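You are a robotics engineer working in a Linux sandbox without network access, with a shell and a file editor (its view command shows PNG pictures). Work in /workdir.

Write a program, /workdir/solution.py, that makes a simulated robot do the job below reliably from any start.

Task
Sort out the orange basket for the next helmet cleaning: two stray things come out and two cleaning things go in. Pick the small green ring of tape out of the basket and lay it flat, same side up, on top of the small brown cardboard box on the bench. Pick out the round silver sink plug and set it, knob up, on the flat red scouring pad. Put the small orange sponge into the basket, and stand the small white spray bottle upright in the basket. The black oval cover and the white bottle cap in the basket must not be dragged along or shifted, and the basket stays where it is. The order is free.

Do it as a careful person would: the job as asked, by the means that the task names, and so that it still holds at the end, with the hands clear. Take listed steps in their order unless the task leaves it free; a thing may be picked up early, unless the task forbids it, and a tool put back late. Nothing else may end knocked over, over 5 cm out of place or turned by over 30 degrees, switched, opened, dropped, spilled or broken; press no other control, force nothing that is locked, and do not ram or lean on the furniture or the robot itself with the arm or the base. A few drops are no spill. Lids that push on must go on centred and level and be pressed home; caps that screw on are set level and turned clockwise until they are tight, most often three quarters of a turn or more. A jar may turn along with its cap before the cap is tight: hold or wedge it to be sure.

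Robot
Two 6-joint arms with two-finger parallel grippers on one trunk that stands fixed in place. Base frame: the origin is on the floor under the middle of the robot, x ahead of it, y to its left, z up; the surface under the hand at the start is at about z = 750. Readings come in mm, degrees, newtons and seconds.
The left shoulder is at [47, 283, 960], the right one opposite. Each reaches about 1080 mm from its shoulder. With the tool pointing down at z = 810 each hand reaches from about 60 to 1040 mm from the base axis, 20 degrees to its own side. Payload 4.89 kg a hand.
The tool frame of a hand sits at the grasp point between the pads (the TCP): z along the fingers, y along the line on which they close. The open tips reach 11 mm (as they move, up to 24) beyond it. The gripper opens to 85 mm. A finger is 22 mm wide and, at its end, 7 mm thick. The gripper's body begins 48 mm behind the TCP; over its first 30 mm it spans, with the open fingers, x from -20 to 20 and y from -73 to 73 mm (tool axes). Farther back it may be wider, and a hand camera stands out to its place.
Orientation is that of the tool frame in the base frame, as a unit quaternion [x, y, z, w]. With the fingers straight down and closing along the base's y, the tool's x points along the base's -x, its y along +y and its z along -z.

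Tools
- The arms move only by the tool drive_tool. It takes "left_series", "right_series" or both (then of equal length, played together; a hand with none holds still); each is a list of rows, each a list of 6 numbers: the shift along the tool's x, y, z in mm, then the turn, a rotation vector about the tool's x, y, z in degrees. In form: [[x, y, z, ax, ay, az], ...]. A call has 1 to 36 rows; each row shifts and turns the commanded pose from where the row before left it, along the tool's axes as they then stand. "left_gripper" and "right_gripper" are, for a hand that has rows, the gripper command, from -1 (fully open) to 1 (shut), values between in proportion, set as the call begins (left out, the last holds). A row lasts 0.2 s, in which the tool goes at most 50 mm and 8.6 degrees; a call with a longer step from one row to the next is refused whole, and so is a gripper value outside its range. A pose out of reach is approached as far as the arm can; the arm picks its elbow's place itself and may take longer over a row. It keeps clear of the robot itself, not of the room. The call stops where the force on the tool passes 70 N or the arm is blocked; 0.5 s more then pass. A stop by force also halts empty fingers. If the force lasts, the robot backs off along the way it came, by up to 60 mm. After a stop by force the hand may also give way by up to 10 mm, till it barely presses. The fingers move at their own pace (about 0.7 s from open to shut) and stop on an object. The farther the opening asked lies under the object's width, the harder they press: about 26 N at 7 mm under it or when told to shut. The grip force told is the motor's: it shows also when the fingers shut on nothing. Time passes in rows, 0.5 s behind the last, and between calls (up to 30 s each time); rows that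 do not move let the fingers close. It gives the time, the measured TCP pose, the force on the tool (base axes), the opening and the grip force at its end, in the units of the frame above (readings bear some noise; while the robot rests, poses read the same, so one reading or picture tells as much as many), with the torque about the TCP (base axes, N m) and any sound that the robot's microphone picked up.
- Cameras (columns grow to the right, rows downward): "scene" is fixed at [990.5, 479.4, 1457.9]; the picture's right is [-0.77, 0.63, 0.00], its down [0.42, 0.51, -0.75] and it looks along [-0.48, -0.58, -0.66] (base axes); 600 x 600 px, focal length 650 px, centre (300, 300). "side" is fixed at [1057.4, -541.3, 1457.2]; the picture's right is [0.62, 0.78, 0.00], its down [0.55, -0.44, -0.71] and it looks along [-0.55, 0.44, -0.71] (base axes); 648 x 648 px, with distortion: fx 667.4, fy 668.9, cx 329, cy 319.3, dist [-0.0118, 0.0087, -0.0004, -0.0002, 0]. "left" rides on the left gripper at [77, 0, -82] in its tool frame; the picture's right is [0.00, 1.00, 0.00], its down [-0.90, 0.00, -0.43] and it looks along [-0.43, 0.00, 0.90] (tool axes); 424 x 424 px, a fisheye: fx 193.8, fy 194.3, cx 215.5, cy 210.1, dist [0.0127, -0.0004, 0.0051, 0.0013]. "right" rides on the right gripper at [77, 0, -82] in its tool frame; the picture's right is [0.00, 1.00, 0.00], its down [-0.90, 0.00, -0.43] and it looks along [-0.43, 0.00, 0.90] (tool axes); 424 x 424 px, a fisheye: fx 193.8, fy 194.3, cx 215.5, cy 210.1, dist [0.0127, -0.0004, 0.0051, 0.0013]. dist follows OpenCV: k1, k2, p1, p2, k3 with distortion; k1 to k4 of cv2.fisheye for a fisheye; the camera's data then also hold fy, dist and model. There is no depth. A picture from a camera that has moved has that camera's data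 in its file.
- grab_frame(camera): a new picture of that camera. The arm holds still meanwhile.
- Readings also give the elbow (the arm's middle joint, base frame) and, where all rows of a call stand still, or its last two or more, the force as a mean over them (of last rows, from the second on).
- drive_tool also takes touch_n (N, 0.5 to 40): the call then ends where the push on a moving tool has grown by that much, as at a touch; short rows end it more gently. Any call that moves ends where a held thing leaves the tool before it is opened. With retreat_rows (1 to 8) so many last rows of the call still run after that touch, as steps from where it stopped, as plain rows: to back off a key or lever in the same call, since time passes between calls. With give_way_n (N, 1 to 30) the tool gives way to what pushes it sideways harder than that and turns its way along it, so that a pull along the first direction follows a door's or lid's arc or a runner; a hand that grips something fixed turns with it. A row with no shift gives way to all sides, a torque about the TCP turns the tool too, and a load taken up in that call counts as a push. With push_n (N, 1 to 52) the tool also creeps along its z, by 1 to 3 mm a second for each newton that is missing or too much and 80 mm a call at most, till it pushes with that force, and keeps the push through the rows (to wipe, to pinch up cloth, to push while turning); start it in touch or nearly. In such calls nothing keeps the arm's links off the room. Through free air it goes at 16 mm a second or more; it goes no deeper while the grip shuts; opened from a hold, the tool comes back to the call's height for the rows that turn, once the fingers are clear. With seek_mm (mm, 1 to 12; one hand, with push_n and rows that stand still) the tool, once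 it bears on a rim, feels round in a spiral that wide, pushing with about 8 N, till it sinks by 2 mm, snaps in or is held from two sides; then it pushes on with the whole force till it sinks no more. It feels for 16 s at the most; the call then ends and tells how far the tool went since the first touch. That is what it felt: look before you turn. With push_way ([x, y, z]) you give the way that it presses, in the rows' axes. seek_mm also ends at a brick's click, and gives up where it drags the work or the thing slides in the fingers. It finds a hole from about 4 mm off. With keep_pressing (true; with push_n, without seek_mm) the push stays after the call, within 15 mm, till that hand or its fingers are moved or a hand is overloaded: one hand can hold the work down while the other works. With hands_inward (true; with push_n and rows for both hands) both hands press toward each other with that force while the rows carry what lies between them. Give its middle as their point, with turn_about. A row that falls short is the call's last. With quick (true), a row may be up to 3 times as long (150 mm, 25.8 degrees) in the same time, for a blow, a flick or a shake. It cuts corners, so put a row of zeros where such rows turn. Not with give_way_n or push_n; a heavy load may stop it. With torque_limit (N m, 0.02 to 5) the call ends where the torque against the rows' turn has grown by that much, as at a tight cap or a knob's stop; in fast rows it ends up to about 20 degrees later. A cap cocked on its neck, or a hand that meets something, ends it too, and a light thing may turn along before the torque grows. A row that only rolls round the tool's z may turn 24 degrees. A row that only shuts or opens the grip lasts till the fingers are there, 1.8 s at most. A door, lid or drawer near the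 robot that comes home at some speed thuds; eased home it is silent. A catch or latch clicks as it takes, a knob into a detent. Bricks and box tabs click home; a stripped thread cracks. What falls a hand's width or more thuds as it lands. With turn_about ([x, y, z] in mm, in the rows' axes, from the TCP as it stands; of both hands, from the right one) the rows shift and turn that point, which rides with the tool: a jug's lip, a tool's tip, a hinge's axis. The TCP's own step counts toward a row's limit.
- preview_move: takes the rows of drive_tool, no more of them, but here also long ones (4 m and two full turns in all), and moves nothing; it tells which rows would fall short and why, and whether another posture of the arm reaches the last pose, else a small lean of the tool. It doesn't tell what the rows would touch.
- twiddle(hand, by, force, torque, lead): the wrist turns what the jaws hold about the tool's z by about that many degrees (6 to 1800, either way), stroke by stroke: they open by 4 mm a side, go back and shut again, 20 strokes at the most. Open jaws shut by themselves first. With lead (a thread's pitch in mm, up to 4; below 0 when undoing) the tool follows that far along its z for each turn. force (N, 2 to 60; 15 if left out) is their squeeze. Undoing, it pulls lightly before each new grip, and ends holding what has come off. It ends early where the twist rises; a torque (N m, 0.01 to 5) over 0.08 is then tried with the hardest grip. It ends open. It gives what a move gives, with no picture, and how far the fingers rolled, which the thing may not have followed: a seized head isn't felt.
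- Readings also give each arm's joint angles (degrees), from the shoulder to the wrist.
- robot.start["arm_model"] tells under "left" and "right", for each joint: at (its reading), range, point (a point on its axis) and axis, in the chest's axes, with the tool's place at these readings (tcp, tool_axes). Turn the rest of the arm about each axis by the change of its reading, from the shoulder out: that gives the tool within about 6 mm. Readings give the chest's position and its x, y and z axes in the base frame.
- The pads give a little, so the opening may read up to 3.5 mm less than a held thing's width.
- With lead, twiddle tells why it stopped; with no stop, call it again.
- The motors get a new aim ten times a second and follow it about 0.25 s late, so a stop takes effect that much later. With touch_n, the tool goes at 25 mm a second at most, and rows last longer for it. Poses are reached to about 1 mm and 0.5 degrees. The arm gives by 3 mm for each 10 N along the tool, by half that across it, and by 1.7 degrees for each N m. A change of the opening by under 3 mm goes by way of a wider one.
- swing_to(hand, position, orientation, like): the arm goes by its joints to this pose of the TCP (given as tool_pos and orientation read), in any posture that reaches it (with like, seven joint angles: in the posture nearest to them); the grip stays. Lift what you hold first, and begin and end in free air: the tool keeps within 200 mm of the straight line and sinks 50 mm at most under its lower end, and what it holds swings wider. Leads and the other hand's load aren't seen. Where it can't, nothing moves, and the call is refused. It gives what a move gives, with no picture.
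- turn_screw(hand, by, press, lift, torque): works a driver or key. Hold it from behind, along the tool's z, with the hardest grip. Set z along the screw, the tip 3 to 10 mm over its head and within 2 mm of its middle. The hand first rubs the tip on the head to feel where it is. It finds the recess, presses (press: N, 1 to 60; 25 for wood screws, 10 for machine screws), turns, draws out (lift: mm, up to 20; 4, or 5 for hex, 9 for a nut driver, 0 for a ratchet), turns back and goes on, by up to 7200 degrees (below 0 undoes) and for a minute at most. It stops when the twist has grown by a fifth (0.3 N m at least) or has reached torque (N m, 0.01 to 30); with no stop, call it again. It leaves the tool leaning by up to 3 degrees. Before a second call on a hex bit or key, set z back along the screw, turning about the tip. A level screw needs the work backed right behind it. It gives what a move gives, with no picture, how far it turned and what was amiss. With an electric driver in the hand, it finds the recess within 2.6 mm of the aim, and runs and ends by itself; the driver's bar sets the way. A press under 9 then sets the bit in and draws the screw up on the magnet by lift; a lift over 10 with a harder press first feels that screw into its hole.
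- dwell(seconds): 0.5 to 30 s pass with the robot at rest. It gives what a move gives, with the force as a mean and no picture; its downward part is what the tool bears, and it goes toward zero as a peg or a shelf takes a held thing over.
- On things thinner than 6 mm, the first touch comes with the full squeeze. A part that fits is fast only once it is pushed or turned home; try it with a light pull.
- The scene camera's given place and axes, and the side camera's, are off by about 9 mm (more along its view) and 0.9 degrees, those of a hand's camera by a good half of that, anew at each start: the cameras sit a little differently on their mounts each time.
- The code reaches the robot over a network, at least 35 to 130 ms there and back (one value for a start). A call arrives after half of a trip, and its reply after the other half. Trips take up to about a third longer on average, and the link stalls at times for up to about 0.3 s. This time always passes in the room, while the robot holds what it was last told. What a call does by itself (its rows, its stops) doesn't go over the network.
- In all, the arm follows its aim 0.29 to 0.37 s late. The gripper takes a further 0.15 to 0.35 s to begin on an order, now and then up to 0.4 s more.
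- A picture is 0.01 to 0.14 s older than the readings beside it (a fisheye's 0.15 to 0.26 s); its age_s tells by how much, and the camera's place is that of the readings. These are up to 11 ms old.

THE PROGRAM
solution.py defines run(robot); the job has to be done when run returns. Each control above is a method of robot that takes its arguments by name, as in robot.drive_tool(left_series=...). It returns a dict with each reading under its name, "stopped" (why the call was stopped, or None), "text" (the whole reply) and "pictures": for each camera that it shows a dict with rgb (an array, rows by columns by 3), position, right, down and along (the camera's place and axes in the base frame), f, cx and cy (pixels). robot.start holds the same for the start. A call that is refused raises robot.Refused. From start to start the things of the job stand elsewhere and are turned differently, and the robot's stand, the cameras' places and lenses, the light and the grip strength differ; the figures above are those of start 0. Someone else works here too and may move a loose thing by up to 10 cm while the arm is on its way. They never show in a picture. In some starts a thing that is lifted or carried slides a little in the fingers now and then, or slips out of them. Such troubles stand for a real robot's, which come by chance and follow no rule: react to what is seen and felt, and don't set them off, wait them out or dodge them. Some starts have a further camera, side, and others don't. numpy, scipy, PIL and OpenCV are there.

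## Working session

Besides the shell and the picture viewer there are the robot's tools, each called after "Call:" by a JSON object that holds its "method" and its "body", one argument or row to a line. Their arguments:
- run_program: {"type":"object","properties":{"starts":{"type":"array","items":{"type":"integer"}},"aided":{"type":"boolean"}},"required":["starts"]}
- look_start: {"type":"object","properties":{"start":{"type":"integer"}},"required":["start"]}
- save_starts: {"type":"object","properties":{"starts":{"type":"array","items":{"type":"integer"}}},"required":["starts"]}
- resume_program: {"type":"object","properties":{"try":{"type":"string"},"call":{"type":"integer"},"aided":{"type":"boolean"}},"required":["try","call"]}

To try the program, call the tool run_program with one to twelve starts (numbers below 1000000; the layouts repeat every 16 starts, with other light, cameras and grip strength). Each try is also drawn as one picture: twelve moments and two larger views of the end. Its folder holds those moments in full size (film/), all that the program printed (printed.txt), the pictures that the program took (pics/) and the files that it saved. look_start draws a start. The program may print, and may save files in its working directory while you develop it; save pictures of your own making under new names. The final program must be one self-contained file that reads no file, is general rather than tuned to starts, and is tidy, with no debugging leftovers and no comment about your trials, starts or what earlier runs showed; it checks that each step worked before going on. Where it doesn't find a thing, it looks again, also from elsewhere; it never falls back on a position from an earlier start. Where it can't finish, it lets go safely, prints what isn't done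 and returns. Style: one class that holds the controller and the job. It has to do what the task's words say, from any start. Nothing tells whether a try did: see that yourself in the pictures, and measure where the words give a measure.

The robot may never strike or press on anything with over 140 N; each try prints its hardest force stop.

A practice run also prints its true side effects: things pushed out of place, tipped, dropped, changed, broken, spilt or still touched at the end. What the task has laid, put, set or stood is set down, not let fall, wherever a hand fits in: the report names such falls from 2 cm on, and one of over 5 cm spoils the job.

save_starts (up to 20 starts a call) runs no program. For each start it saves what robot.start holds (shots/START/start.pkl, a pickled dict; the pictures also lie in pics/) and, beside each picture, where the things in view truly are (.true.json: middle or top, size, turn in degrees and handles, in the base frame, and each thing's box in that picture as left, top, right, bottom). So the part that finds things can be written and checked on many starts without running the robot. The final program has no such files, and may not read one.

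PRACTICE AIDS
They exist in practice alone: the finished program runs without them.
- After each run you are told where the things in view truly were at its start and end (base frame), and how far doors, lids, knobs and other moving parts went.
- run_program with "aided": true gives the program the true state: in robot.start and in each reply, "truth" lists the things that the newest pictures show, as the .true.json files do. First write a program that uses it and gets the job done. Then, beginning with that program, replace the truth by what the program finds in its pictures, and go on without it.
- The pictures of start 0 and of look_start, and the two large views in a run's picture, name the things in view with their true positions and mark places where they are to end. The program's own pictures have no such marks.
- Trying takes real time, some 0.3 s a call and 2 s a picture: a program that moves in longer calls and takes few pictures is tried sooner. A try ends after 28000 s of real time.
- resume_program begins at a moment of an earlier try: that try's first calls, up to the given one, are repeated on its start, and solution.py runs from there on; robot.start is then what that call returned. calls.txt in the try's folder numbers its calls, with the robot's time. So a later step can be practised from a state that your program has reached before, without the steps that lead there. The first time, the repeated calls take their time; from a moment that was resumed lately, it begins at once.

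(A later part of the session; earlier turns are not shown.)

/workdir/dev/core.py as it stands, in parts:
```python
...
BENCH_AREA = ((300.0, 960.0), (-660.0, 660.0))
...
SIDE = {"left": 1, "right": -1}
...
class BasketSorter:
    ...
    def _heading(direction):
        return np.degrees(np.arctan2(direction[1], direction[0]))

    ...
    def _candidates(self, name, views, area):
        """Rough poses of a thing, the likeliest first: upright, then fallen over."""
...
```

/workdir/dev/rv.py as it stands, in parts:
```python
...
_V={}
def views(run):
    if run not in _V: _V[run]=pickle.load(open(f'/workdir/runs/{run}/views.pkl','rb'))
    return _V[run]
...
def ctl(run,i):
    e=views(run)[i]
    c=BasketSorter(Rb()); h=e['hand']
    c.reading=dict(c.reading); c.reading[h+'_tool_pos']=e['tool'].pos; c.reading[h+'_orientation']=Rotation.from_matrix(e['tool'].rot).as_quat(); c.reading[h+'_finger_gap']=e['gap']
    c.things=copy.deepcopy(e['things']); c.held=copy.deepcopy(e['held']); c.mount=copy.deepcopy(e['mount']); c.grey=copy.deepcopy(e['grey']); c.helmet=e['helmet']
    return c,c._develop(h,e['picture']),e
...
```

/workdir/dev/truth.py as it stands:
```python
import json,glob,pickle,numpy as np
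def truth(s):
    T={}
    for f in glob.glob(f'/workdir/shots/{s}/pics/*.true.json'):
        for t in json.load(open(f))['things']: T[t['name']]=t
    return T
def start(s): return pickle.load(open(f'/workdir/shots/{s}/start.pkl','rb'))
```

Call:
{"method": "run_program", "body": {
  "starts": [100,101,102,103,104,105,106,107,108,109,110,111],
  "aided": true
}}

```text
start 100: the program ran to its end; ended at 331 s after 147 calls; force stops 0; side effects: none; picture: runs/012_start100/film.png
truly, at the start (base frame, mm): insulating tape middle [513.0, 44.0, 763.0], turned 87.0 degrees; pivot kit box middle [767.0, -356.0, 770.0], turned -111.0 degrees; plug middle [511.0, 159.0, 767.0], turned 87.0 degrees; scouring pad middle [569.0, -411.0, 755.0], turned -178.0 degrees; orange applicator sponge middle [520.0, 300.0, 762.0]; basket top [515.0, 74.0, 754.0], turned 177.0 degrees; small white spray bottle middle [753.0, 94.0, 816.0], turned 88.0 degrees; spare pivot cover middle [510.0, -24.0, 758.0], turned 178.0 degrees; yellow oil bottle cap middle [501.0, 101.0, 763.0], turned 87.0 degrees; spray button middle [753.0, 94.0, 894.0], slid to -0.0 (shut 0.0, open 5.0); grey helmet visor middle [838.0, 343.0, 860.0], turned to -0.0 degrees (shut 0.0, open 75.0); orange basket middle [515.0, 74.0, 815.0], turned 177.0 degrees; grey buffing cloth middle [917.0, -354.0, 759.0], its own corners [[870.0, -238.0, 758.0], [948.0, -456.0, 767.0], [879.0, -432.0, 761.0], [961.0, -221.0, 774.0]], 50% lying open; grey helmet middle [838.0, 428.0, 879.0], turned 0.0 degrees; grey helmet right vent slider middle [784.0, 531.0, 957.0], slid to -0.0 (shut 0.0, open 9.0); yellow polishing cloth middle [899.0, -167.0, 754.0], its own corners [[818.0, -125.0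, 753.0], [847.0, -129.0, 753.0], [978.0, -164.0, 757.0], [955.0, -113.0, 758.0]], 59% lying open
truly, at the end (base frame, mm): insulating tape middle [765.0, -358.0, 799.0], turned 122.0 degrees; pivot kit box middle [767.0, -356.0, 770.0], turned -111.0 degrees; plug middle [569.0, -412.0, 772.0], turned 78.0 degrees; scouring pad middle [569.0, -411.0, 754.0], turned -178.0 degrees; orange applicator sponge middle [513.0, 46.0, 766.0]; basket top [515.0, 74.0, 754.0], turned 177.0 degrees; small white spray bottle middle [524.0, 149.0, 820.0], turned -138.0 degrees; spare pivot cover middle [510.0, -24.0, 758.0], turned 178.0 degrees; yellow oil bottle cap middle [502.0, 101.0, 763.0], turned 87.0 degrees
truly, parts that move: spray button slides from 0 (shut) to 5 (open) mm: -0 at the start, -0 to -0 on the way, -0 at the end; grey helmet visor turns from 0 (shut) to 75 (open) degrees: -0 at the start, -0 to -0 on the way, -0 at the end; grey helmet right vent slider slides from 0 (shut) to 9 (open) mm: -0 at the start, -0 to -0 on the way, -0 at the end; white helmet visor turns from 0 (shut) to 75 (open) degrees: -0 at the start, -0 to -0 on the way, -0 at the end; black and yellow helmet visor turns from 0 (shut) to 75 (open) degrees: -0 at the start, -0 to -0 on the way, -0 at the end

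start 101: the program ran to its end; ended at 297 s after 140 calls; force stops 0; side effects: none; picture: runs/012_start101/film.png
truly, at the start (base frame, mm): insulating tape middle [539.0, 63.0, 763.0], turned -31.0 degrees; pivot kit box middle [612.0, -251.0, 770.0], turned 39.0 degrees; plug middle [642.0, 12.0, 767.0], turned -31.0 degrees; scouring pad middle [409.0, -295.0, 755.0], turned 39.0 degrees; orange applicator sponge middle [470.0, 300.0, 762.0]; basket top [565.0, 48.0, 754.0], turned 59.0 degrees; small white spray bottle middle [651.0, 245.0, 816.0], turned -88.0 degrees; spare pivot cover middle [481.0, 98.0, 758.0], turned 60.0 degrees; yellow oil bottle cap middle [595.0, 47.0, 763.0], turned -31.0 degrees; spray button middle [651.0, 245.0, 894.0], slid to -0.0 (shut 0.0, open 5.0); grey helmet visor middle [788.0, 343.0, 860.0], turned to -0.0 degrees (shut 0.0, open 75.0); grey helmet middle [788.0, 428.0, 879.0], turned 0.0 degrees; grey helmet right vent slider middle [734.0, 531.0, 957.0], slid to -0.0 (shut 0.0, open 9.0); orange basket middle [565.0, 48.0, 815.0], turned 59.0 degrees; yellow polishing cloth middle [849.0, -167.0, 754.0], its own corners [[768.0, -125.0, 753.0], [797.0, -129.0, 753.0], [928.0, -164.0, 757.0], [905.0, -113.0, 758.0]], 59% lying open; grey buffing cloth middle [867.0, -354.0, 759.0], its own corners [[820.0, -238.0, 758.0], [898.0, -456.0, 767.0], [829.0, -432.0, 761.0], [911.0, -221.0, 774.0]], 50% lying open
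truly, at the end (base frame, mm): insulating tape middle [612.0, -250.0, 799.0], turned -90.0 degrees; pivot kit box middle [612.0, -251.0, 770.0], turned 39.0 degrees; plug middle [410.0, -296.0, 772.0], turned -50.0 degrees; scouring pad middle [409.0, -295.0, 754.0], turned 39.0 degrees; orange applicator sponge middle [539.0, 64.0, 766.0]; basket top [565.0, 48.0, 754.0], turned 59.0 degrees; small white spray bottle middle [637.0, 12.0, 820.0], turned -102.0 degrees; spare pivot cover middle [481.0, 98.0, 758.0], turned 60.0 degrees; yellow oil bottle cap middle [595.0, 48.0, 763.0], turned -31.0 degrees
truly, parts that move: spray button slides from 0 (shut) to 5 (open) mm: -0 at the start, -0 to -0 on the way, -0 at the end; grey helmet visor turns from 0 (shut) to 75 (open) degrees: -0 at the start, -0 to -0 on the way, -0 at the end; grey helmet right vent slider slides from 0 (shut) to 9 (open) mm: -0 at the start, -0 to -0 on the way, -0 at the end; white helmet visor turns from 0 (shut) to 75 (open) degrees: -0 at the start, -0 to -0 on the way, -0 at the end; black and yellow helmet visor turns from 0 (shut) to 75 (open) degrees: -0 at the start, -0 to -0 on the way, -0 at the end

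start 102: the program ran to its end; ended at 307 s after 140 calls; force stops 0; side effects: none; picture: runs/012_start102/film.png
truly, at the start (base frame, mm): insulating tape middle [524.0, -118.0, 763.0], turned 23.0 degrees; pivot kit box middle [692.0, -355.0, 770.0], turned 165.0 degrees; plug middle [627.0, -65.0, 767.0], turned 23.0 degrees; scouring pad middle [554.0, -405.0, 755.0], turned 100.0 degrees; orange applicator sponge middle [470.0, 250.0, 762.0]; basket top [552.0, -106.0, 754.0], turned 113.0 degrees; small white spray bottle middle [704.0, 93.0, 816.0], turned -144.0 degrees; spare pivot cover middle [462.0, -144.0, 758.0], turned 114.0 degrees; yellow oil bottle cap middle [570.0, -82.0, 763.0], turned 23.0 degrees; spray button middle [704.0, 93.0, 894.0], slid to -0.0 (shut 0.0, open 5.0); grey helmet visor middle [788.0, 293.0, 860.0], turned to -0.0 degrees (shut 0.0, open 75.0); grey helmet middle [788.0, 378.0, 879.0], turned 0.0 degrees; grey helmet right vent slider middle [734.0, 481.0, 957.0], slid to -0.0 (shut 0.0, open 9.0); orange basket middle [552.0, -106.0, 815.0], turned 113.0 degrees; chin strap ring middle [851.0, 245.0, 755.0], turned -90.0 degrees; grey buffing cloth middle [867.0, -404.0, 759.0], its own corners [[820.0, -288.0, 758.0], [898.0, -506.0, 767.0], [829.0, -482.0, 761.0], [911.0, -271.0, 774.0]], 50% lying open
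truly, at the end (base frame, mm): insulating tape middle [693.0, -357.0, 799.0], turned 39.0 degrees; pivot kit box middle [692.0, -355.0, 770.0], turned 165.0 degrees; plug middle [554.0, -404.0, 772.0], turned 21.0 degrees; scouring pad middle [554.0, -405.0, 754.0], turned 100.0 degrees; orange applicator sponge middle [524.0, -119.0, 766.0]; basket top [552.0, -106.0, 754.0], turned 113.0 degrees; small white spray bottle middle [622.0, -67.0, 820.0], turned -80.0 degrees; spare pivot cover middle [462.0, -144.0, 758.0], turned 114.0 degrees; yellow oil bottle cap middle [570.0, -82.0, 763.0], turned 23.0 degrees
truly, parts that move: spray button slides from 0 (shut) to 5 (open) mm: -0 at the start, -0 to -0 on the way, -0 at the end; grey helmet visor turns from 0 (shut) to 75 (open) degrees: -0 at the start, -0 to -0 on the way, -0 at the end; grey helmet right vent slider slides from 0 (shut) to 9 (open) mm: -0 at the start, -0 to -0 on the way, -0 at the end; red helmet visor turns from 0 (shut) to 75 (open) degrees: 39.6 at the start, 39.6 to 39.6 on the way, 39.6 at the end; white helmet visor turns from 0 (shut) to 75 (open) degrees: -0 at the start, -0 to -0 on the way, -0 at the end; black and yellow helmet visor turns from 0 (shut) to 75 (open) degrees: -0 at the start, -0 to -0 on the way, -0 at the end

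start 103: the program ran to its end; ended at 313 s after 143 calls; force stops 0; side effects: none; picture: runs/012_start103/film.png
truly, at the start (base frame, mm): insulating tape middle [633.0, 83.0, 763.0], turned -160.0 degrees; pivot kit box middle [707.0, -248.0, 770.0], turned 137.0 degrees; plug middle [528.0, 36.0, 767.0], turned -160.0 degrees; scouring pad middle [513.0, -237.0, 755.0], turned -2.0 degrees; orange applicator sponge middle [520.0, 300.0, 762.0]; basket top [605.0, 73.0, 754.0], turned -70.0 degrees; small white spray bottle middle [647.0, 254.0, 816.0], turned 1.0 degrees; spare pivot cover middle [697.0, 106.0, 758.0], turned -69.0 degrees; yellow oil bottle cap middle [586.0, 50.0, 763.0], turned -160.0 degrees; spray button middle [647.0, 254.0, 894.0], slid to -0.0 (shut 0.0, open 5.0); grey helmet visor middle [838.0, 343.0, 860.0], turned to -0.0 degrees (shut 0.0, open 75.0); grey helmet middle [838.0, 428.0, 879.0], turned 0.0 degrees; orange basket middle [605.0, 73.0, 815.0], turned -70.0 degrees; chin strap ring middle [901.0, 295.0, 755.0], turned -90.0 degrees
truly, at the end (base frame, mm): insulating tape middle [708.0, -248.0, 799.0], turned -166.0 degrees; pivot kit box middle [707.0, -248.0, 770.0], turned 137.0 degrees; plug middle [512.0, -236.0, 772.0], turned -97.0 degrees; scouring pad middle [513.0, -237.0, 754.0], turned -1.0 degrees; orange applicator sponge middle [633.0, 85.0, 766.0]; basket top [605.0, 73.0, 754.0], turned -70.0 degrees; small white spray bottle middle [575.0, 101.0, 820.0], turned 163.0 degrees; spare pivot cover middle [697.0, 106.0, 758.0], turned -69.0 degrees; yellow oil bottle cap middle [585.0, 50.0, 763.0], turned -160.0 degrees
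truly, parts that move: spray button slides from 0 (shut) to 5 (open) mm: -0 at the start, -0 to -0 on the way, -0 at the end; grey helmet visor turns from 0 (shut) to 75 (open) degrees: -0 at the start, -0 to -0 on the way, -0 at the end; red helmet visor turns from 0 (shut) to 75 (open) degrees: 39.6 at the start, 39.6 to 39.6 on the way, 39.6 at the end; white helmet visor turns from 0 (shut) to 75 (open) degrees: -0 at the start, -0 to -0 on the way, -0 at the end; grey helmet right vent slider slides from 0 (shut) to 9 (open) mm: -0 at the start, -0 to -0 on the way, -0 at the end

start 104: the program ran to its end; ended at 330 s after 140 calls; force stops 0; side effects: none; picture: runs/012_start104/film.png
truly, at the start (base frame, mm): insulating tape middle [607.0, 24.0, 763.0], turned 37.0 degrees; pivot kit box middle [759.0, -304.0, 770.0], turned 120.0 degrees; plug middle [694.0, 99.0, 767.0], turned 37.0 degrees; scouring pad middle [576.0, -367.0, 755.0], turned 46.0 degrees; orange applicator sponge middle [520.0, 250.0, 762.0]; basket top [631.0, 42.0, 754.0], turned 127.0 degrees; small white spray bottle middle [672.0, 388.0, 816.0], turned 171.0 degrees; spare pivot cover middle [552.0, -16.0, 758.0], turned 127.0 degrees; yellow oil bottle cap middle [643.0, 69.0, 763.0], turned 37.0 degrees; spray button middle [672.0, 388.0, 894.0], slid to -0.0 (shut 0.0, open 5.0); orange basket middle [631.0, 42.0, 815.0], turned 127.0 degrees; grey helmet visor middle [838.0, 293.0, 860.0], turned to -0.0 degrees (shut 0.0, open 75.0); paper cup middle [864.0, -77.0, 778.0], turned -90.0 degrees; yellow polishing cloth middle [899.0, -217.0, 754.0], its own corners [[818.0, -175.0, 753.0], [847.0, -179.0, 753.0], [978.0, -214.0, 757.0], [955.0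, -163.0, 758.0]], 59% lying open; grey helmet middle [838.0, 378.0, 879.0], turned 0.0 degrees; white helmet visor middle [996.0, -86.0, 850.0], turned to -0.0 degrees (shut 0.0, open 75.0)
truly, at the end (base frame, mm): insulating tape middle [759.0, -306.0, 799.0], turned -8.0 degrees; pivot kit box middle [759.0, -304.0, 770.0], turned 120.0 degrees; plug middle [576.0, -368.0, 772.0], turned 43.0 degrees; scouring pad middle [576.0, -367.0, 754.0], turned 46.0 degrees; orange applicator sponge middle [606.0, 22.0, 766.0]; basket top [631.0, 42.0, 754.0], turned 127.0 degrees; small white spray bottle middle [697.0, 83.0, 820.0], turned -152.0 degrees; spare pivot cover middle [552.0, -16.0, 758.0], turned 127.0 degrees; yellow oil bottle cap middle [643.0, 69.0, 763.0], turned 37.0 degrees
truly, parts that move: spray button slides from 0 (shut) to 5 (open) mm: -0 at the start, -0 to -0 on the way, -0 at the end; grey helmet visor turns from 0 (shut) to 75 (open) degrees: -0 at the start, -0 to -0 on the way, -0 at the end; white helmet visor turns from 0 (shut) to 75 (open) degrees: -0 at the start, -0 to -0 on the way, -0 at the end; red helmet visor turns from 0 (shut) to 75 (open) degrees: 39.6 at the start, 39.6 to 39.6 on the way, 39.6 at the end; white helmet left vent slider slides from 0 (shut) to 9 (open) mm: -0 at the start, -0 to -0 on the way, -0 at the end; black and yellow helmet visor turns from 0 (shut) to 75 (open) degrees: -0 at the start, -0 to -0 on the way, -0 at the end; grey helmet right vent slider slides from 0 (shut) to 9 (open) mm: -0 at the start, -0 to -0 on the way, -0 at the end

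start 105: the program ran to its end; ended at 333 s after 142 calls; force stops 0; side effects: none; picture: runs/012_start105/film.png
truly, at the start (base frame, mm): insulating tape middle [527.0, -110.0, 763.0], turned -85.0 degrees; pivot kit box middle [753.0, -207.0, 770.0], turned -115.0 degrees; plug middle [546.0, -224.0, 767.0], turned -85.0 degrees; scouring pad middle [562.0, -429.0, 755.0], turned 168.0 degrees; orange applicator sponge middle [520.0, 250.0, 762.0]; basket top [530.0, -140.0, 754.0], turned 5.0 degrees; small white spray bottle middle [559.0, 149.0, 816.0], turned 52.0 degrees; spare pivot cover middle [522.0, -42.0, 758.0], turned 6.0 degrees; yellow oil bottle cap middle [547.0, -165.0, 763.0], turned -85.0 degrees; spray button middle [559.0, 149.0, 894.0], slid to -0.0 (shut 0.0, open 5.0); orange basket middle [530.0, -140.0, 815.0], turned 5.0 degrees; grey helmet visor middle [838.0, 293.0, 860.0], turned to -0.0 degrees (shut 0.0, open 75.0); grey helmet right vent slider middle [784.0, 481.0, 957.0], slid to -0.0 (shut 0.0, open 9.0); grey helmet middle [838.0, 378.0, 879.0], turned 0.0 degrees; yellow polishing cloth middle [899.0, -217.0, 754.0], its own corners [[818.0, -175.0, 753.0], [847.0, -179.0, 753.0], [978.0, -214.0, 757.0], [955.0, -163.0, 758.0]], 59% lying open; grey buffing cloth middle [917.0, -404.0, 759.0], its own corners [[870.0, -288.0, 758.0], [948.0, -506.0, 767.0], [879.0, -482.0, 761.0], [961.0, -271.0, 774.0]], 50% lying open
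truly, at the end (base frame, mm): insulating tape middle [755.0, -207.0, 799.0], turned -60.0 degrees; pivot kit box middle [753.0, -207.0, 770.0], turned -115.0 degrees; plug middle [565.0, -431.0, 772.0], turned -77.0 degrees; scouring pad middle [562.0, -429.0, 754.0], turned 168.0 degrees; orange applicator sponge middle [529.0, -109.0, 766.0]; basket top [530.0, -140.0, 754.0], turned 5.0 degrees; small white spray bottle middle [532.0, -213.0, 820.0], turned -12.0 degrees; spare pivot cover middle [522.0, -42.0, 758.0], turned 6.0 degrees; yellow oil bottle cap middle [547.0, -165.0, 763.0], turned -85.0 degrees; spray button middle [532.0, -213.0, 898.0], slid to -0.0 (shut 0.0, open 5.0)
truly, parts that move: spray button slides from 0 (shut) to 5 (open) mm: -0 at the start, -0 to -0 on the way, -0 at the end; grey helmet visor turns from 0 (shut) to 75 (open) degrees: -0 at the start, -0 to -0 on the way, -0 at the end; grey helmet right vent slider slides from 0 (shut) to 9 (open) mm: -0 at the start, -0 to -0 on the way, -0 at the end; white helmet visor turns from 0 (shut) to 75 (open) degrees: -0 at the start, -0 to -0 on the way, -0 at the end; black and yellow helmet visor turns from 0 (shut) to 75 (open) degrees: -0 at the start, -0 to -0 on the way, -0 at the end

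start 106: the program ran to its end; ended at 333 s after 147 calls; force stops 0; side effects: none; picture: runs/012_start106/film.png
truly, at the start (base frame, mm): insulating tape middle [615.0, -37.0, 763.0], turned -17.0 degrees; pivot kit box middle [719.0, -455.0, 770.0], turned 174.0 degrees; plug middle [728.0, -63.0, 767.0], turned -17.0 degrees; scouring pad middle [558.0, -484.0, 755.0], turned 152.0 degrees; orange applicator sponge middle [570.0, 200.0, 762.0]; basket top [644.0, -46.0, 754.0], turned 73.0 degrees; small white spray bottle middle [545.0, 299.0, 816.0], turned -55.0 degrees; spare pivot cover middle [550.0, -17.0, 758.0], turned 74.0 degrees; yellow oil bottle cap middle [673.0, -39.0, 763.0], turned -17.0 degrees; spray button middle [545.0, 299.0, 894.0], slid to -0.0 (shut 0.0, open 5.0); orange basket middle [644.0, -46.0, 815.0], turned 73.0 degrees; grey helmet visor middle [888.0, 243.0, 860.0], turned to -0.0 degrees (shut 0.0, open 75.0); grey helmet middle [888.0, 328.0, 879.0], turned 0.0 degrees
truly, at the end (base frame, mm): insulating tape middle [719.0, -454.0, 799.0], turned -132.0 degrees; pivot kit box middle [719.0, -455.0, 770.0], turned 174.0 degrees; plug middle [560.0, -484.0, 772.0], turned -18.0 degrees; scouring pad middle [558.0, -484.0, 754.0], turned 152.0 degrees; orange applicator sponge middle [611.0, -36.0, 766.0]; basket top [644.0, -46.0, 754.0], turned 73.0 degrees; small white spray bottle middle [723.0, -59.0, 820.0], turned -46.0 degrees; spare pivot cover middle [550.0, -17.0, 758.0], turned 74.0 degrees; yellow oil bottle cap middle [673.0, -39.0, 763.0], turned -17.0 degrees
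truly, parts that move: spray button slides from 0 (shut) to 5 (open) mm: -0 at the start, -0 to -0 on the way, -0 at the end; grey helmet visor turns from 0 (shut) to 75 (open) degrees: -0 at the start, -0 to -0 on the way, -0 at the end; red helmet visor turns from 0 (shut) to 75 (open) degrees: 39.6 at the start, 39.6 to 39.6 on the way, 39.6 at the end; grey helmet right vent slider slides from 0 (shut) to 9 (open) mm: -0 at the start, -0 to -0 on the way, -0 at the end; white helmet visor turns from 0 (shut) to 75 (open) degrees: -0 at the start, -0 to -0 on the way, -0 at the end; black and yellow helmet visor turns from 0 (shut) to 75 (open) degrees: -0 at the start, -0 to -0 on the way, -0 at the end

start 107: the program ran to its end; ended at 315 s after 140 calls; force stops 0; side effects: none; picture: runs/012_start107/film.png
truly, at the start (base frame, mm): insulating tape middle [595.0, -125.0, 763.0], turned 168.0 degrees; pivot kit box middle [646.0, -440.0, 770.0], turned -80.0 degrees; plug middle [481.0, -110.0, 767.0], turned 168.0 degrees; scouring pad middle [445.0, -372.0, 754.0], turned 105.0 degrees; orange applicator sponge middle [520.0, 250.0, 762.0]; basket top [566.0, -119.0, 754.0], turned -102.0 degrees; small white spray bottle middle [497.0, 350.0, 816.0], turned 32.0 degrees; spare pivot cover middle [662.0, -139.0, 758.0], turned -101.0 degrees; yellow oil bottle cap middle [537.0, -129.0, 763.0], turned 168.0 degrees; orange basket middle [566.0, -119.0, 815.0], turned -102.0 degrees; spray button middle [497.0, 350.0, 894.0], slid to -0.0 (shut 0.0, open 5.0); grey helmet visor middle [838.0, 293.0, 860.0], turned to -0.0 degrees (shut 0.0, open 75.0); grey helmet middle [838.0, 378.0, 879.0], turned 0.0 degrees; yellow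 polishing cloth middle [899.0, -217.0, 754.0], its own corners [[818.0, -175.0, 753.0], [847.0, -179.0, 753.0], [978.0, -214.0, 757.0], [955.0, -163.0, 758.0]], 59% lying open; grey buffing cloth middle [917.0, -404.0, 759.0], its own corners [[870.0, -288.0, 758.0], [948.0, -506.0, 767.0], [879.0, -482.0, 761.0], [961.0, -271.0, 774.0]], 50% lying open; paper cup middle [864.0, -77.0, 778.0], turned -90.0 degrees
truly, at the end (base frame, mm): insulating tape middle [647.0, -439.0, 799.0], turned 153.0 degrees; pivot kit box middle [646.0, -440.0, 770.0], turned -80.0 degrees; plug middle [445.0, -375.0, 772.0], turned -102.0 degrees; scouring pad middle [445.0, -372.0, 754.0], turned 105.0 degrees; orange applicator sponge middle [596.0, -125.0, 766.0]; basket top [566.0, -119.0, 754.0], turned -102.0 degrees; small white spray bottle middle [531.0, -77.0, 820.0], turned 32.0 degrees; spare pivot cover middle [662.0, -139.0, 758.0], turned -101.0 degrees; yellow oil bottle cap middle [537.0, -129.0, 763.0], turned 168.0 degrees
truly, parts that move: spray button slides from 0 (shut) to 5 (open) mm: -0 at the start, -0 to -0 on the way, -0 at the end; grey helmet visor turns from 0 (shut) to 75 (open) degrees: -0 at the start, -0 to -0 on the way, -0 at the end; white helmet visor turns from 0 (shut) to 75 (open) degrees: -0 at the start, -0 to -0 on the way, -0 at the end; black and yellow helmet visor turns from 0 (shut) to 75 (open) degrees: -0 at the start, -0 to -0 on the way, -0 at the end; grey helmet right vent slider slides from 0 (shut) to 9 (open) mm: -0 at the start, -0 to -0 on the way, -0 at the end

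start 108: the program ran to its end; ended at 335 s after 144 calls; force stops 0; side effects: none; picture: runs/012_start108/film.png
truly, at the start (base frame, mm): insulating tape middle [534.0, -191.0, 763.0], turned 37.0 degrees; pivot kit box middle [714.0, -403.0, 770.0], turned 117.0 degrees; plug middle [621.0, -115.0, 767.0], turned 37.0 degrees; scouring pad middle [511.0, -412.0, 755.0], turned -3.0 degrees; orange applicator sponge middle [470.0, 250.0, 762.0]; basket top [558.0, -173.0, 754.0], turned 127.0 degrees; small white spray bottle middle [594.0, 424.0, 816.0], turned 130.0 degrees; spare pivot cover middle [480.0, -232.0, 758.0], turned 128.0 degrees; yellow oil bottle cap middle [570.0, -146.0, 763.0], turned 37.0 degrees; grey helmet visor middle [788.0, 293.0, 860.0], turned to -0.0 degrees (shut 0.0, open 75.0); spray button middle [594.0, 424.0, 894.0], slid to -0.0 (shut 0.0, open 5.0); grey helmet middle [788.0, 378.0, 879.0], turned 0.0 degrees; orange basket middle [558.0, -173.0, 815.0], turned 127.0 degrees; grey helmet right vent slider middle [734.0, 481.0, 957.0], slid to -0.0 (shut 0.0, open 9.0); chin strap ring middle [851.0, 245.0, 755.0], turned -90.0 degrees; tissue scrap middle [924.0, 139.0, 754.0], its own corners [[912.0, 146.0, 752.0], [914.0, 129.0, 752.0], [936.0, 132.0, 753.0], [933.0, 147.0, 752.0]], 100% lying open
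truly, at the end (base frame, mm): insulating tape middle [713.0, -403.0, 799.0], turned -16.0 degrees; pivot kit box middle [714.0, -403.0, 770.0], turned 117.0 degrees; plug middle [511.0, -412.0, 772.0], turned 43.0 degrees; scouring pad middle [511.0, -412.0, 754.0], turned -3.0 degrees; orange applicator sponge middle [530.0, -196.0, 766.0]; basket top [558.0, -173.0, 754.0], turned 127.0 degrees; small white spray bottle middle [621.0, -124.0, 820.0], turned 159.0 degrees; spare pivot cover middle [480.0, -232.0, 758.0], turned 128.0 degrees; yellow oil bottle cap middle [570.0, -146.0, 763.0], turned 37.0 degrees
truly, parts that move: grey helmet visor turns from 0 (shut) to 75 (open) degrees: -0 at the start, -0 to -0 on the way, -0 at the end; spray button slides from 0 (shut) to 5 (open) mm: -0 at the start, -0 to -0 on the way, -0 at the end; grey helmet right vent slider slides from 0 (shut) to 9 (open) mm: -0 at the start, -0 to -0 on the way, -0 at the end; red helmet visor turns from 0 (shut) to 75 (open) degrees: 39.6 at the start, 39.6 to 39.6 on the way, 39.6 at the end; white helmet visor turns from 0 (shut) to 75 (open) degrees: -0 at the start, -0 to -0 on the way, -0 at the end; black and yellow helmet visor turns from 0 (shut) to 75 (open) degrees: -0 at the start, -0 to -0 on the way, -0 at the end; white helmet left vent slider slides from 0 (shut) to 9 (open) mm: -0 at the start, -0 to -0 on the way, -0 at the end

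start 109: the program ran to its end; ended at 330 s after 147 calls; force stops 0; side effects: none; picture: runs/012_start109/film.png
truly, at the start (base frame, mm): insulating tape middle [512.0, -186.0, 763.0], turned 2.0 degrees; pivot kit box middle [767.0, -338.0, 770.0], turned -164.0 degrees; plug middle [627.0, -174.0, 767.0], turned 2.0 degrees; scouring pad middle [537.0, -413.0, 755.0], turned -31.0 degrees; orange applicator sponge middle [520.0, 250.0, 762.0]; basket top [542.0, -185.0, 754.0], turned 92.0 degrees; small white spray bottle middle [745.0, 12.0, 816.0], turned -74.0 degrees; spare pivot cover middle [444.0, -188.0, 758.0], turned 93.0 degrees; yellow oil bottle cap middle [567.0, -169.0, 763.0], turned 2.0 degrees; spray button middle [745.0, 12.0, 894.0], slid to -0.0 (shut 0.0, open 5.0); orange basket middle [542.0, -185.0, 815.0], turned 92.0 degrees; grey helmet visor middle [838.0, 293.0, 860.0], turned to -0.0 degrees (shut 0.0, open 75.0); grey helmet middle [838.0, 379.0, 879.0], turned 0.0 degrees; grey buffing cloth middle [917.0, -404.0, 759.0], its own corners [[870.0, -288.0, 758.0], [948.0, -506.0, 767.0], [880.0, -482.0, 761.0], [961.0, -271.0, 774.0]], 50% lying open; paper cup middle [864.0, -77.0, 778.0], turned -90.0 degrees; grey helmet right vent slider middle [784.0, 481.0, 957.0], slid to -0.0 (shut 0.0, open 9.0)
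truly, at the end (base frame, mm): insulating tape middle [766.0, -339.0, 799.0], turned 64.0 degrees; pivot kit box middle [767.0, -338.0, 770.0], turned -164.0 degrees; plug middle [538.0, -413.0, 772.0], turned -1.0 degrees; scouring pad middle [537.0, -413.0, 754.0], turned -31.0 degrees; orange applicator sponge middle [512.0, -185.0, 766.0]; basket top [542.0, -185.0, 754.0], turned 92.0 degrees; small white spray bottle middle [619.0, -182.0, 820.0], turned -92.0 degrees; spare pivot cover middle [444.0, -188.0, 758.0], turned 93.0 degrees; yellow oil bottle cap middle [567.0, -169.0, 763.0], turned 2.0 degrees
truly, parts that move: spray button slides from 0 (shut) to 5 (open) mm: -0 at the start, -0 to -0 on the way, -0 at the end; grey helmet visor turns from 0 (shut) to 75 (open) degrees: -0 at the start, -0 to -0 on the way, -0 at the end; grey helmet right vent slider slides from 0 (shut) to 9 (open) mm: -0 at the start, -0 to -0 on the way, -0 at the end; white helmet visor turns from 0 (shut) to 75 (open) degrees: -0 at the start, -0 to -0 on the way, -0 at the end; black and yellow helmet visor turns from 0 (shut) to 75 (open) degrees: -0 at the start, -0 to -0 on the way, -0 at the end

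start 110: the program ran to its end; ended at 343 s after 155 calls; force stops 0; side effects: none; picture: runs/012_start110/film.png
truly, at the start (base frame, mm): insulating tape middle [491.0, -29.0, 763.0], turned 15.0 degrees; pivot kit box middle [667.0, -349.0, 770.0], turned 150.0 degrees; plug middle [600.0, 10.0, 767.0], turned 15.0 degrees; scouring pad middle [492.0, -265.0, 755.0], turned -156.0 degrees; orange applicator sponge middle [520.0, 250.0, 762.0]; basket top [520.0, -21.0, 754.0], turned 105.0 degrees; small white spray bottle middle [430.0, 193.0, 816.0], turned -111.0 degrees; spare pivot cover middle [426.0, -47.0, 758.0], turned 106.0 degrees; yellow oil bottle cap middle [541.0, 0.0, 763.0], turned 15.0 degrees; grey helmet visor middle [838.0, 293.0, 860.0], turned to -0.0 degrees (shut 0.0, open 75.0); spray button middle [430.0, 193.0, 894.0], slid to -0.0 (shut 0.0, open 5.0); grey helmet middle [838.0, 378.0, 879.0], turned 0.0 degrees; orange basket middle [520.0, -21.0, 815.0], turned 105.0 degrees; grey helmet right vent slider middle [784.0, 481.0, 957.0], slid to -0.0 (shut 0.0, open 9.0); chin strap ring middle [901.0, 245.0, 755.0], turned -90.0 degrees; paper cup middle [864.0, -77.0, 778.0], turned -90.0 degrees
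truly, at the end (base frame, mm): insulating tape middle [668.0, -350.0, 799.0], turned 9.0 degrees; pivot kit box middle [667.0, -349.0, 770.0], turned 150.0 degrees; plug middle [493.0, -263.0, 772.0], turned 12.0 degrees; scouring pad middle [492.0, -264.0, 754.0], turned -156.0 degrees; orange applicator sponge middle [490.0, -29.0, 766.0]; basket top [520.0, -21.0, 754.0], turned 106.0 degrees; small white spray bottle middle [597.0, 0.0, 820.0], turned -100.0 degrees; spare pivot cover middle [425.0, -47.0, 758.0], turned 106.0 degrees; yellow oil bottle cap middle [541.0, 1.0, 763.0], turned 16.0 degrees
truly, parts that move: grey helmet visor turns from 0 (shut) to 75 (open) degrees: -0 at the start, -0 to -0 on the way, -0 at the end; spray button slides from 0 (shut) to 5 (open) mm: -0 at the start, -0 to -0 on the way, -0 at the end; grey helmet right vent slider slides from 0 (shut) to 9 (open) mm: -0 at the start, -0 to -0 on the way, -0 at the end; white helmet visor turns from 0 (shut) to 75 (open) degrees: -0 at the start, -0 to -0 on the way, -0 at the end; black and yellow helmet visor turns from 0 (shut) to 75 (open) degrees: -0 at the start, -0 to -0 on the way, -0 at the end

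start 111: the program ran to its end; ended at 324 s after 141 calls; force stops 0; side effects: none; picture: runs/012_start111/film.png
truly, at the start (base frame, mm): insulating tape middle [626.0, 20.0, 763.0], turned -68.0 degrees; pivot kit box middle [682.0, -372.0, 770.0], turned 129.0 degrees; plug middle [677.0, -84.0, 767.0], turned -68.0 degrees; scouring pad middle [497.0, -305.0, 755.0], turned -129.0 degrees; orange applicator sponge middle [520.0, 250.0, 762.0]; basket top [637.0, -8.0, 754.0], turned 22.0 degrees; small white spray bottle middle [626.0, 279.0, 816.0], turned -53.0 degrees; spare pivot cover middle [600.0, 83.0, 758.0], turned 23.0 degrees; yellow oil bottle cap middle [661.0, -27.0, 763.0], turned -68.0 degrees; spray button middle [626.0, 279.0, 894.0], slid to -0.0 (shut 0.0, open 5.0); grey helmet visor middle [838.0, 293.0, 860.0], turned to -0.0 degrees (shut 0.0, open 75.0); grey helmet middle [838.0, 378.0, 879.0], turned 0.0 degrees; orange basket middle [637.0, -8.0, 815.0], turned 22.0 degrees; yellow polishing cloth middle [899.0, -217.0, 754.0], its own corners [[818.0, -175.0, 753.0], [847.0, -179.0, 753.0], [978.0, -214.0, 757.0], [955.0, -163.0, 758.0]], 59% lying open; paper cup middle [864.0, -77.0, 778.0], turned -90.0 degrees; grey buffing cloth middle [917.0, -404.0, 759.0], its own corners [[870.0, -288.0, 758.0], [948.0, -506.0, 767.0], [879.0, -482.0, 761.0], [961.0, -271.0, 774.0]], 50% lying open
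truly, at the end (base frame, mm): insulating tape middle [682.0, -373.0, 799.0], turned -173.0 degrees; pivot kit box middle [682.0, -372.0, 770.0], turned 129.0 degrees; plug middle [498.0, -304.0, 772.0], turned -64.0 degrees; scouring pad middle [497.0, -305.0, 754.0], turned -129.0 degrees; orange applicator sponge middle [624.0, 25.0, 766.0]; basket top [637.0, -8.0, 754.0], turned 22.0 degrees; small white spray bottle middle [661.0, -80.0, 820.0], turned -111.0 degrees; spare pivot cover middle [600.0, 83.0, 758.0], turned 23.0 degrees; yellow oil bottle cap middle [661.0, -26.0, 763.0], turned -68.0 degrees
truly, parts that move: spray button slides from 0 (shut) to 5 (open) mm: -0 at the start, -0 to -0 on the way, -0 at the end; grey helmet visor turns from 0 (shut) to 75 (open) degrees: -0 at the start, -0 to -0 on the way, -0 at the end; white helmet visor turns from 0 (shut) to 75 (open) degrees: -0 at the start, -0 to -0 on the way, -0 at the end; black and yellow helmet visor turns from 0 (shut) to 75 (open) degrees: -0 at the start, -0 to -0 on the way, -0 at the end; grey helmet right vent slider slides from 0 (shut) to 9 (open) mm: -0 at the start, -0 to -0 on the way, -0 at the end
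```

```bash
cd /workdir; for s in $(seq 100 111); do echo == $s; grep -E "TROUBLE|CHANGED|TRUTH" runs/012_start$s/dev.txt | cut -c1-130 | awk '{k=$3" "$4" "$5} k!=p{print} {p=k}'; done
```

```text
== 100
94 228.4 TRUTH slid sponge [  0.6   2.2 -14.8] tilt None
122 281.6 TRUTH slid bottle [ -0.3   0.6 -19.5] tilt 1
== 101
== 102
== 103
118 262.2 TRUTH slid bottle [  0.6   1.1 -27. ] tilt 0
== 104
== 105
62 154.4 TRUTH slid plug [ 1.3 -1.2 -2.6] tilt 0
== 106
38 97.8 CHANGED box
== 107
== 108
== 109
39 107.0 CHANGED box
53 136.5 CHANGED None
== 110
31 87.2 TRUTH moved tape [491.0, -29.0, 763.0] -> [509.0, -53.0, 763.0] tilt 0
31 87.2 CHANGED tape
130 295.2 TRUTH slid bottle [ -0.6   0.3 -15.7] tilt 0
== 111
```

```bash
cd /workdir/dev && python3 - <<'E'
import pickle,glob,numpy as np
for d in sorted(glob.glob('../runs/012_*')+glob.glob('../runs/011_*')+glob.glob('../runs/007_*')):
    V=pickle.load(open(d+'/views.pkl','rb'))
    first=next(v for v in V if 'box' in v['things'])['things']
    out=[]
    for n in('basket','cap','cover'):
        if n in first: out.append((n,round(max(np.linalg.norm(v['things'][n].pos-first[n].pos) for v in V[10:])),round(float(np.linalg.norm(V[-1]['things'][n].pos-first[n].pos)))))
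        else: out.append((n,None))
    print(d[8:],out,[n for n in ('pad','sponge','bottle','plug','tape') if n not in first])
E
python3 -m pyflakes core.py 2>&1 | head; python3 -m pycodestyle --max-line-length=120 core.py 2>&1 | head -5
```

```text
007_start10 [('basket', 0, 0), ('cap', 0, 0), ('cover', 0, 0)] []
007_start11 [('basket', 0, 0), ('cap', 0, 0), ('cover', 0, 0)] []
007_start12 [('basket', 0, 0), ('cap', 0, 0), ('cover', 0, 0)] []
007_start13 [('basket', 1, 1), ('cap', 0, 0), ('cover', 0, 0)] []
007_start2 [('basket', 0, 0), ('cap', 0, 0), ('cover', 0, 0)] []
007_start4 [('basket', 0, 0), ('cap', 0, 0), ('cover', 10, 0)] []
007_start6 [('basket', 0, 0), ('cap', 0, 0), ('cover', 0, 0)] []
007_start9 [('basket', 0, 0), ('cap', 0, 0), ('cover', 0, 0)] []
011_start18 [('basket', 11, 11), ('cap', 6, 6), ('cover', 7, 7)] []
011_start23 [('basket', 13, 13), ('cap', 11, 11), ('cover', 14, 14)] []
011_start28 [('basket', 0, 0), ('cap', 0, 0), ('cover', 0, 0)] []
012_start100 [('basket', 61, 0), ('cap', 2, 0), ('cover', 2, 0)] []
012_start101 [('basket', 0, 0), ('cap', 0, 0), ('cover', 0, 0)] []
012_start102 [('basket', 0, 0), ('cap', 0, 0), ('cover', 0, 0)] []
012_start103 [('basket', 0, 0), ('cap', 0, 0), ('cover', 0, 0)] []
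012_start104 [('basket', 0, 0), ('cap', 0, 0), ('cover', 0, 0)] []
012_start105 [('basket', 0, 0), ('cap', 0, 0), ('cover', 0, 0)] []
012_start106 [('basket', 0, 0), ('cap', 0, 0), ('cover', 0, 0)] []
012_start107 [('basket', 0, 0), ('cap', 0, 0), ('cover', 0, 0)] []
012_start108 [('basket', 0, 0), ('cap', 0, 0), ('cover', 0, 0)] []
012_start109 [('basket', 0, 0), ('cap', 11, 1), ('cover', 0, 0)] []
012_start110 [('basket', 0, 0), ('cap', 0, 0), ('cover', 0, 0)] []
012_start111 [('basket', 0, 0), ('cap', 0, 0), ('cover', 0, 0)] []
python3.13: No module named pyflakes
python3.13: No module named pycodestyle
```

```bash
cd /workdir; grep -vE "drive" runs/012_start100/dev.txt | head -42 | cut -c1-140; echo; grep -vE "drive" runs/012_start109/dev.txt | sed -n '36,62p' | cut -c1-140
```

```text
4 6.0 look 0 left [ 599.  319. 1211.]
6 7.2 look 1 right [ 599. -321. 1210.]
6 7.2 helmet [836. 444. 878.]
9 14.9 look 2 left [ 645.  442. 1211.]
9 14.9 helmet [828. 436. 878.]
11 23.3 look 3 left [ 471.  125. 1119.]
13 29.2 look 4 left [ 471.  124. 1120.]
15 35.2 look 5 left [ 472.  124. 1120.]
15 35.2 detect tape ([514.0, 35.8, 754.0], -11, 'tilt', 0, 'err', [1.0, -8.2]) 1.0
15 35.2 detect cap ([502.2, 93.1, 754.0], 26, 'tilt', 0, 'err', [1.2, -7.9]) 1.0
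15 35.2 detect plug ([510.3, 157.7, 754.0], -6, 'tilt', 0, 'err', [-0.7, -1.3]) 1.0
15 35.2 detect cover ([508.0, -25.2, 754.0], -10, 'tilt', 0, 'err', [-2.0, -1.2]) 0.98
15 35.2 mount left [-1.3  3.7  4.7 -0.1  0.3  0.1]
18 47.4 look 6 right [ 515.   70. 1121.]
20 53.4 look 7 right [ 517.   74. 1119.]
22 59.3 look 8 right [ 512.   72. 1121.]
22 59.3 detect tape ([524.0, 37.9, 754.0], 0, 'tilt', 0, 'err', [11.0, -6.1]) 1.0
22 59.3 detect cap ([512.1, 96.0, 754.0], 0, 'tilt', 0, 'err', [11.1, -5.0]) 1.0
25 72.4 look 9 right [ 554.   27. 1120.]
27 78.4 look 10 right [ 556.   28. 1120.]
29 84.3 look 11 right [ 555.   26. 1121.]
29 84.3 detect tape ([523.4, 37.9, 754.0], 0, 'tilt', 0, 'err', [10.4, -6.1]) 1.0
29 84.3 detect cap ([510.4, 97.4, 754.0], -18, 'tilt', 0, 'err', [9.4, -3.6]) 1.0
29 84.3 detect plug ([511.8, 157.8, 754.0], 14, 'tilt', 0, 'err', [0.8, -1.2]) 1.0
29 84.3 detect cover ([510.2, -24.5, 754.0], -9, 'tilt', 0, 'err', [0.2, -0.5]) 1.0
29 84.3 mount right [ 0.1  1.7 11.3 -0.9  0.1  0. ]
29 84.3 detect box ([766.5, -357.8, 750.0], 159, 'tilt', 0, 'err', [-0.5, -1.8]) 1.0
29 84.3 detect pad ([569.0, -411.7, 750.0], 1, 'tilt', 0, 'err', [0.0, -0.7]) 1.0
29 84.3 detect sponge ([519.4, 299.7, 750.0], -11, 'tilt', 0, 'err', [-0.6, -0.3]) 1.0
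29 84.3 detect bottle ([753.7, 89.8, 750.0], 2, 'tilt', 0, 'err', [0.7, -4.2]) 0.98
29 84.3 TRANSFER ('tape', 6)
31 93.2 look 12 right [ 515.   43. 1030.]
31 93.2 detect tape ([514.0, 43.2, 754.0], -1, 'tilt', 0, 'err', [1.0, -0.8]) 1.0
31 93.2 PLAN right tape ([514.0, 43.2, 774.9], [-61.0, 0.0], 12.3, (62, 0)) 0.1
34 100.6 look 13 right [ 475.  111. 1012.]
36 104.3 look 14 right [478. 110. 947.]
38 107.4 look 15 right [476. 110. 891.]
40 110.1 look 16 right [475. 112. 857.]
42 114.5 PLAN right box ([765.5, -357.5, 812.1], [-21.0, 0.0], 11.3, 'box') 0.0
45 122.5 look 17 right [ 694. -332.  946.]
47 124.1 look 18 right [ 693. -331.  930.]
53 136.9 look 19 right [ 768. -358. 1031.]

39 107.0 detect cap ([557.2, -164.1, 754.0], -28, 'tilt', 0, 'err', [-9.8, 4.9]) 0.83
39 107.0 CHANGED box
41 111.3 look 15 right [ 765. -335. 1030.]
41 111.3 detect box ([766.9, -338.1, 750.0], 107, 'tilt', 0, 'err', [-0.1, -0.1]) 1.0
41 111.3 PLAN right box ([767.0, -338.3, 811.1], [-73.0, 0.0], 10.3, 'box') 0.0
43 115.7 look 16 right [ 746. -264.  954.]
45 117.8 look 17 right [ 744. -265.  928.]
51 133.2 look 18 right [ 766. -339. 1029.]
51 133.2 detect tape ([766.3, -338.6, 790.0], 0, 'tilt', 0, 'err', [0.3, 0.4]) 0.99
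51 133.2 DONE ('tape', 6) True
51 133.2 TRANSFER ('plug', 6)
53 136.5 look 19 right [ 626. -173. 1029.]
53 136.5 detect plug ([624.5, -170.8, 754.0], 18, 'tilt', 0, 'err', [-2.5, 3.2]) 0.93
53 136.5 detect cap ([567.0, -169.0, 754.0], -20, 'tilt', 0, 'err', [-0.0, 0.0]) 0.94
53 136.5 CHANGED None
53 136.5 PLAN right plug ([616.4, -173.4, 788.5], [18.0, -26.0], 12.0, (21, -26)) 0.1
56 141.8 look 20 right [ 516. -206.  978.]
58 145.3 look 21 right [ 518. -204.  918.]
60 148.6 look 22 right [ 517. -206.  865.]
62 151.7 look 23 right [ 517. -205.  828.]
64 156.4 PLAN right pad ([529.3, -414.8, 793.2], [14.0, -26.0], 16.6, 'pad') 0.0
67 162.9 look 24 right [ 426. -440.  970.]
69 165.9 look 25 right [ 428. -440.  923.]
71 169.2 look 26 right [ 428. -441.  868.]
77 183.8 look 27 right [ 538. -413. 1030.]
77 183.8 detect plug ([538.3, -413.5, 759.0], 0, 'tilt', 0, 'err', [0.3, -0.5]) 1.0
77 183.8 DONE ('plug', 6) True
```

```bash
cd /workdir/dev; cat rv.py; cat sv.py; python3 sv.py 012_start100 5,8,11 3 1; ls out
```

```text
"""replay a logged view offline: ctl(run,i) -> (controller, view, entry)"""
import pickle,numpy as np,cv2,copy,importlib,sys
sys.path.insert(0,'/workdir/dev')
from scipy.spatial.transform import Rotation
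from PIL import Image
import core
from core import *
from truth import start
_V={}
def views(run):
    if run not in _V: _V[run]=pickle.load(open(f'/workdir/runs/{run}/views.pkl','rb'))
    return _V[run]
class Rb:
    Refused=KeyError
    start=start(0)
def ctl(run,i):
    e=views(run)[i]
    c=BasketSorter(Rb()); h=e['hand']
    c.reading=dict(c.reading); c.reading[h+'_tool_pos']=e['tool'].pos; c.reading[h+'_orientation']=Rotation.from_matrix(e['tool'].rot).as_quat(); c.reading[h+'_finger_gap']=e['gap']
    c.things=copy.deepcopy(e['things']); c.held=copy.deepcopy(e['held']); c.mount=copy.deepcopy(e['mount']); c.grey=copy.deepcopy(e['grey']); c.helmet=e['helmet']
    return c,c._develop(h,e['picture']),e
def crop(c,v,things,half=45,z=5,tint=None,reach=2.5):
    im=v.picture['rgb'].copy() if tint is None else np.dstack([c._tint(v,tint)*255]*3).astype(np.uint8)
    p=c._project(v,c._middle(things[0])[None])[0]
    M=np.array([[z,0,-z*(p[0]-half)],[0,z,-z*(p[1]-half)]],float)
    im=cv2.warpAffine(im,M,(int(2*half*z),int(2*half*z)),flags=cv2.INTER_CUBIC)
    for t in things:
        pts,_=c._outline(t,v); px=c._project(v,t.pos+pts@t.rot.T)
        for q in px: cv2.circle(im,tuple(int(a) for a in (q-p+half)*z),1,(0,255,255),-1)
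        m=c._edges(t,v,reach)
        for q in m.pixels: cv2.circle(im,tuple(int(a) for a in (q-p+half)*z),1,(0,0,255),-1)
    return im
def sheet(ims,cols,out='/workdir/out/a.png'):
    ims=list(ims)
    while len(ims)%cols: ims.append(0*ims[0])
    Image.fromarray(np.vstack([np.hstack(ims[k:k+cols]) for k in range(0,len(ims),cols)])).save(out)
import sys,pickle,numpy as np,cv2
from PIL import Image
def sv(run,ids,cols=4,scale=1.0,out='out/a.png'):
    V=pickle.load(open(f'/workdir/runs/{run}/views.pkl','rb'))
    ims=[]
    for i in ids:
        im=V[i]['picture']['rgb'].copy()
        im=cv2.resize(im,None,fx=scale,fy=scale,interpolation=cv2.INTER_CUBIC)
        cv2.putText(im,f"{i} n{V[i]['n']}",(4,16),0,0.55,(255,255,0),1); ims.append(im)
    while len(ims)%cols: ims.append(0*ims[0])
    Image.fromarray(np.vstack([np.hstack(ims[k:k+cols]) for k in range(0,len(ims),cols)])).save('/workdir/'+out)
if __name__=='__main__':
    ids=[int(a) for a in sys.argv[2].split(',')]
    sv(sys.argv[1],ids,min(len(ids),int(sys.argv[3]) if len(sys.argv)>3 else 4),float(sys.argv[4]) if len(sys.argv)>4 else 1.0)ls: cannot access 'out': No such file or directory
```

View /workdir/out/a.png

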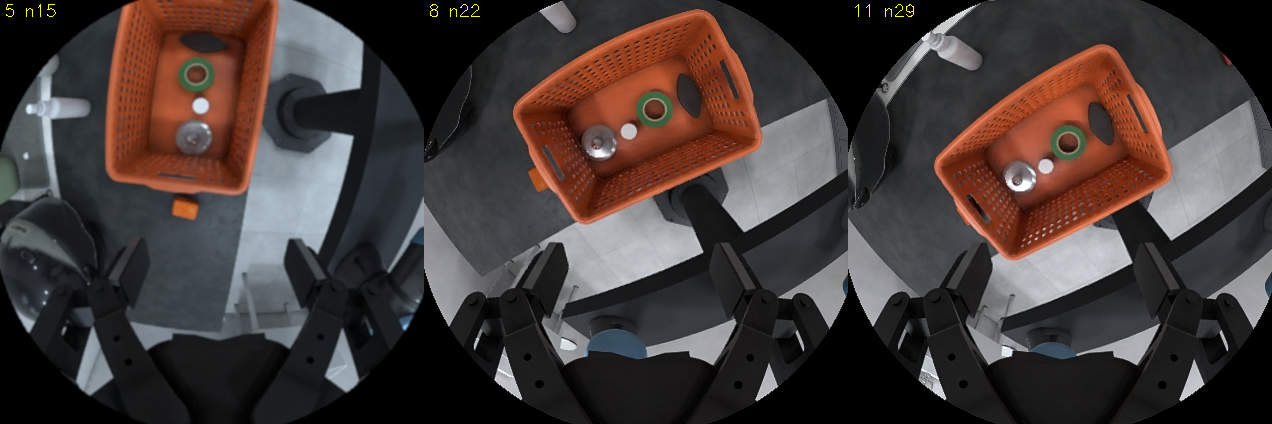

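```bash
cd /workdir/dev; export OMP_NUM_THREADS=1; cat > cb.py <<'E'
import sys,glob,time
from rv import *
bad=0;n=0
for d in sorted(glob.glob('../runs/0[01][0-9]_start*/views.pkl')):
    run=d.split('/')[2]
    if run[:3] not in sys.argv[1].split(','): continue
    V=views(run)
    for i in range(3,9):
        if 'basket' not in V[i]['truth']: continue
        c,v,e=ctl(run,i); c.mount={h:np.zeros(6) for h in SIDE}
        T=e['truth']['basket']
        cs=list(c._candidates('basket',[v],BENCH_AREA))
        er=[round(np.linalg.norm(t.pos[:2]-T['centre'][:2])) for t in cs]
        n+=1
        if er[0]>22: bad+=1; print(run,i,er,[round(c._heading(t.rot[:,0])) for t in cs],T['yaw'])
    from rv import _V; _V.clear()
print(bad,n)
E
python3 cb.py 007,008,009,011,012
```

```text
007_start10 6 [79, 65, 17, 22] [72, 72, 168, 168] 73.0
008_start21 6 [70, 10, 54, 22] [60, 144, 60, 156] 59.0
008_start21 8 [90, 3, 31, 147] [144, 144, 144, 144] 59.0
009_start21 6 [70, 10, 22, 54] [60, 144, 156, 60] 59.0
009_start21 8 [90, 3, 31, 147] [144, 144, 144, 144] 59.0
012_start100 8 [75, 15, 23, 46] [0, 84, 84, 0] 177.0
6 216
```

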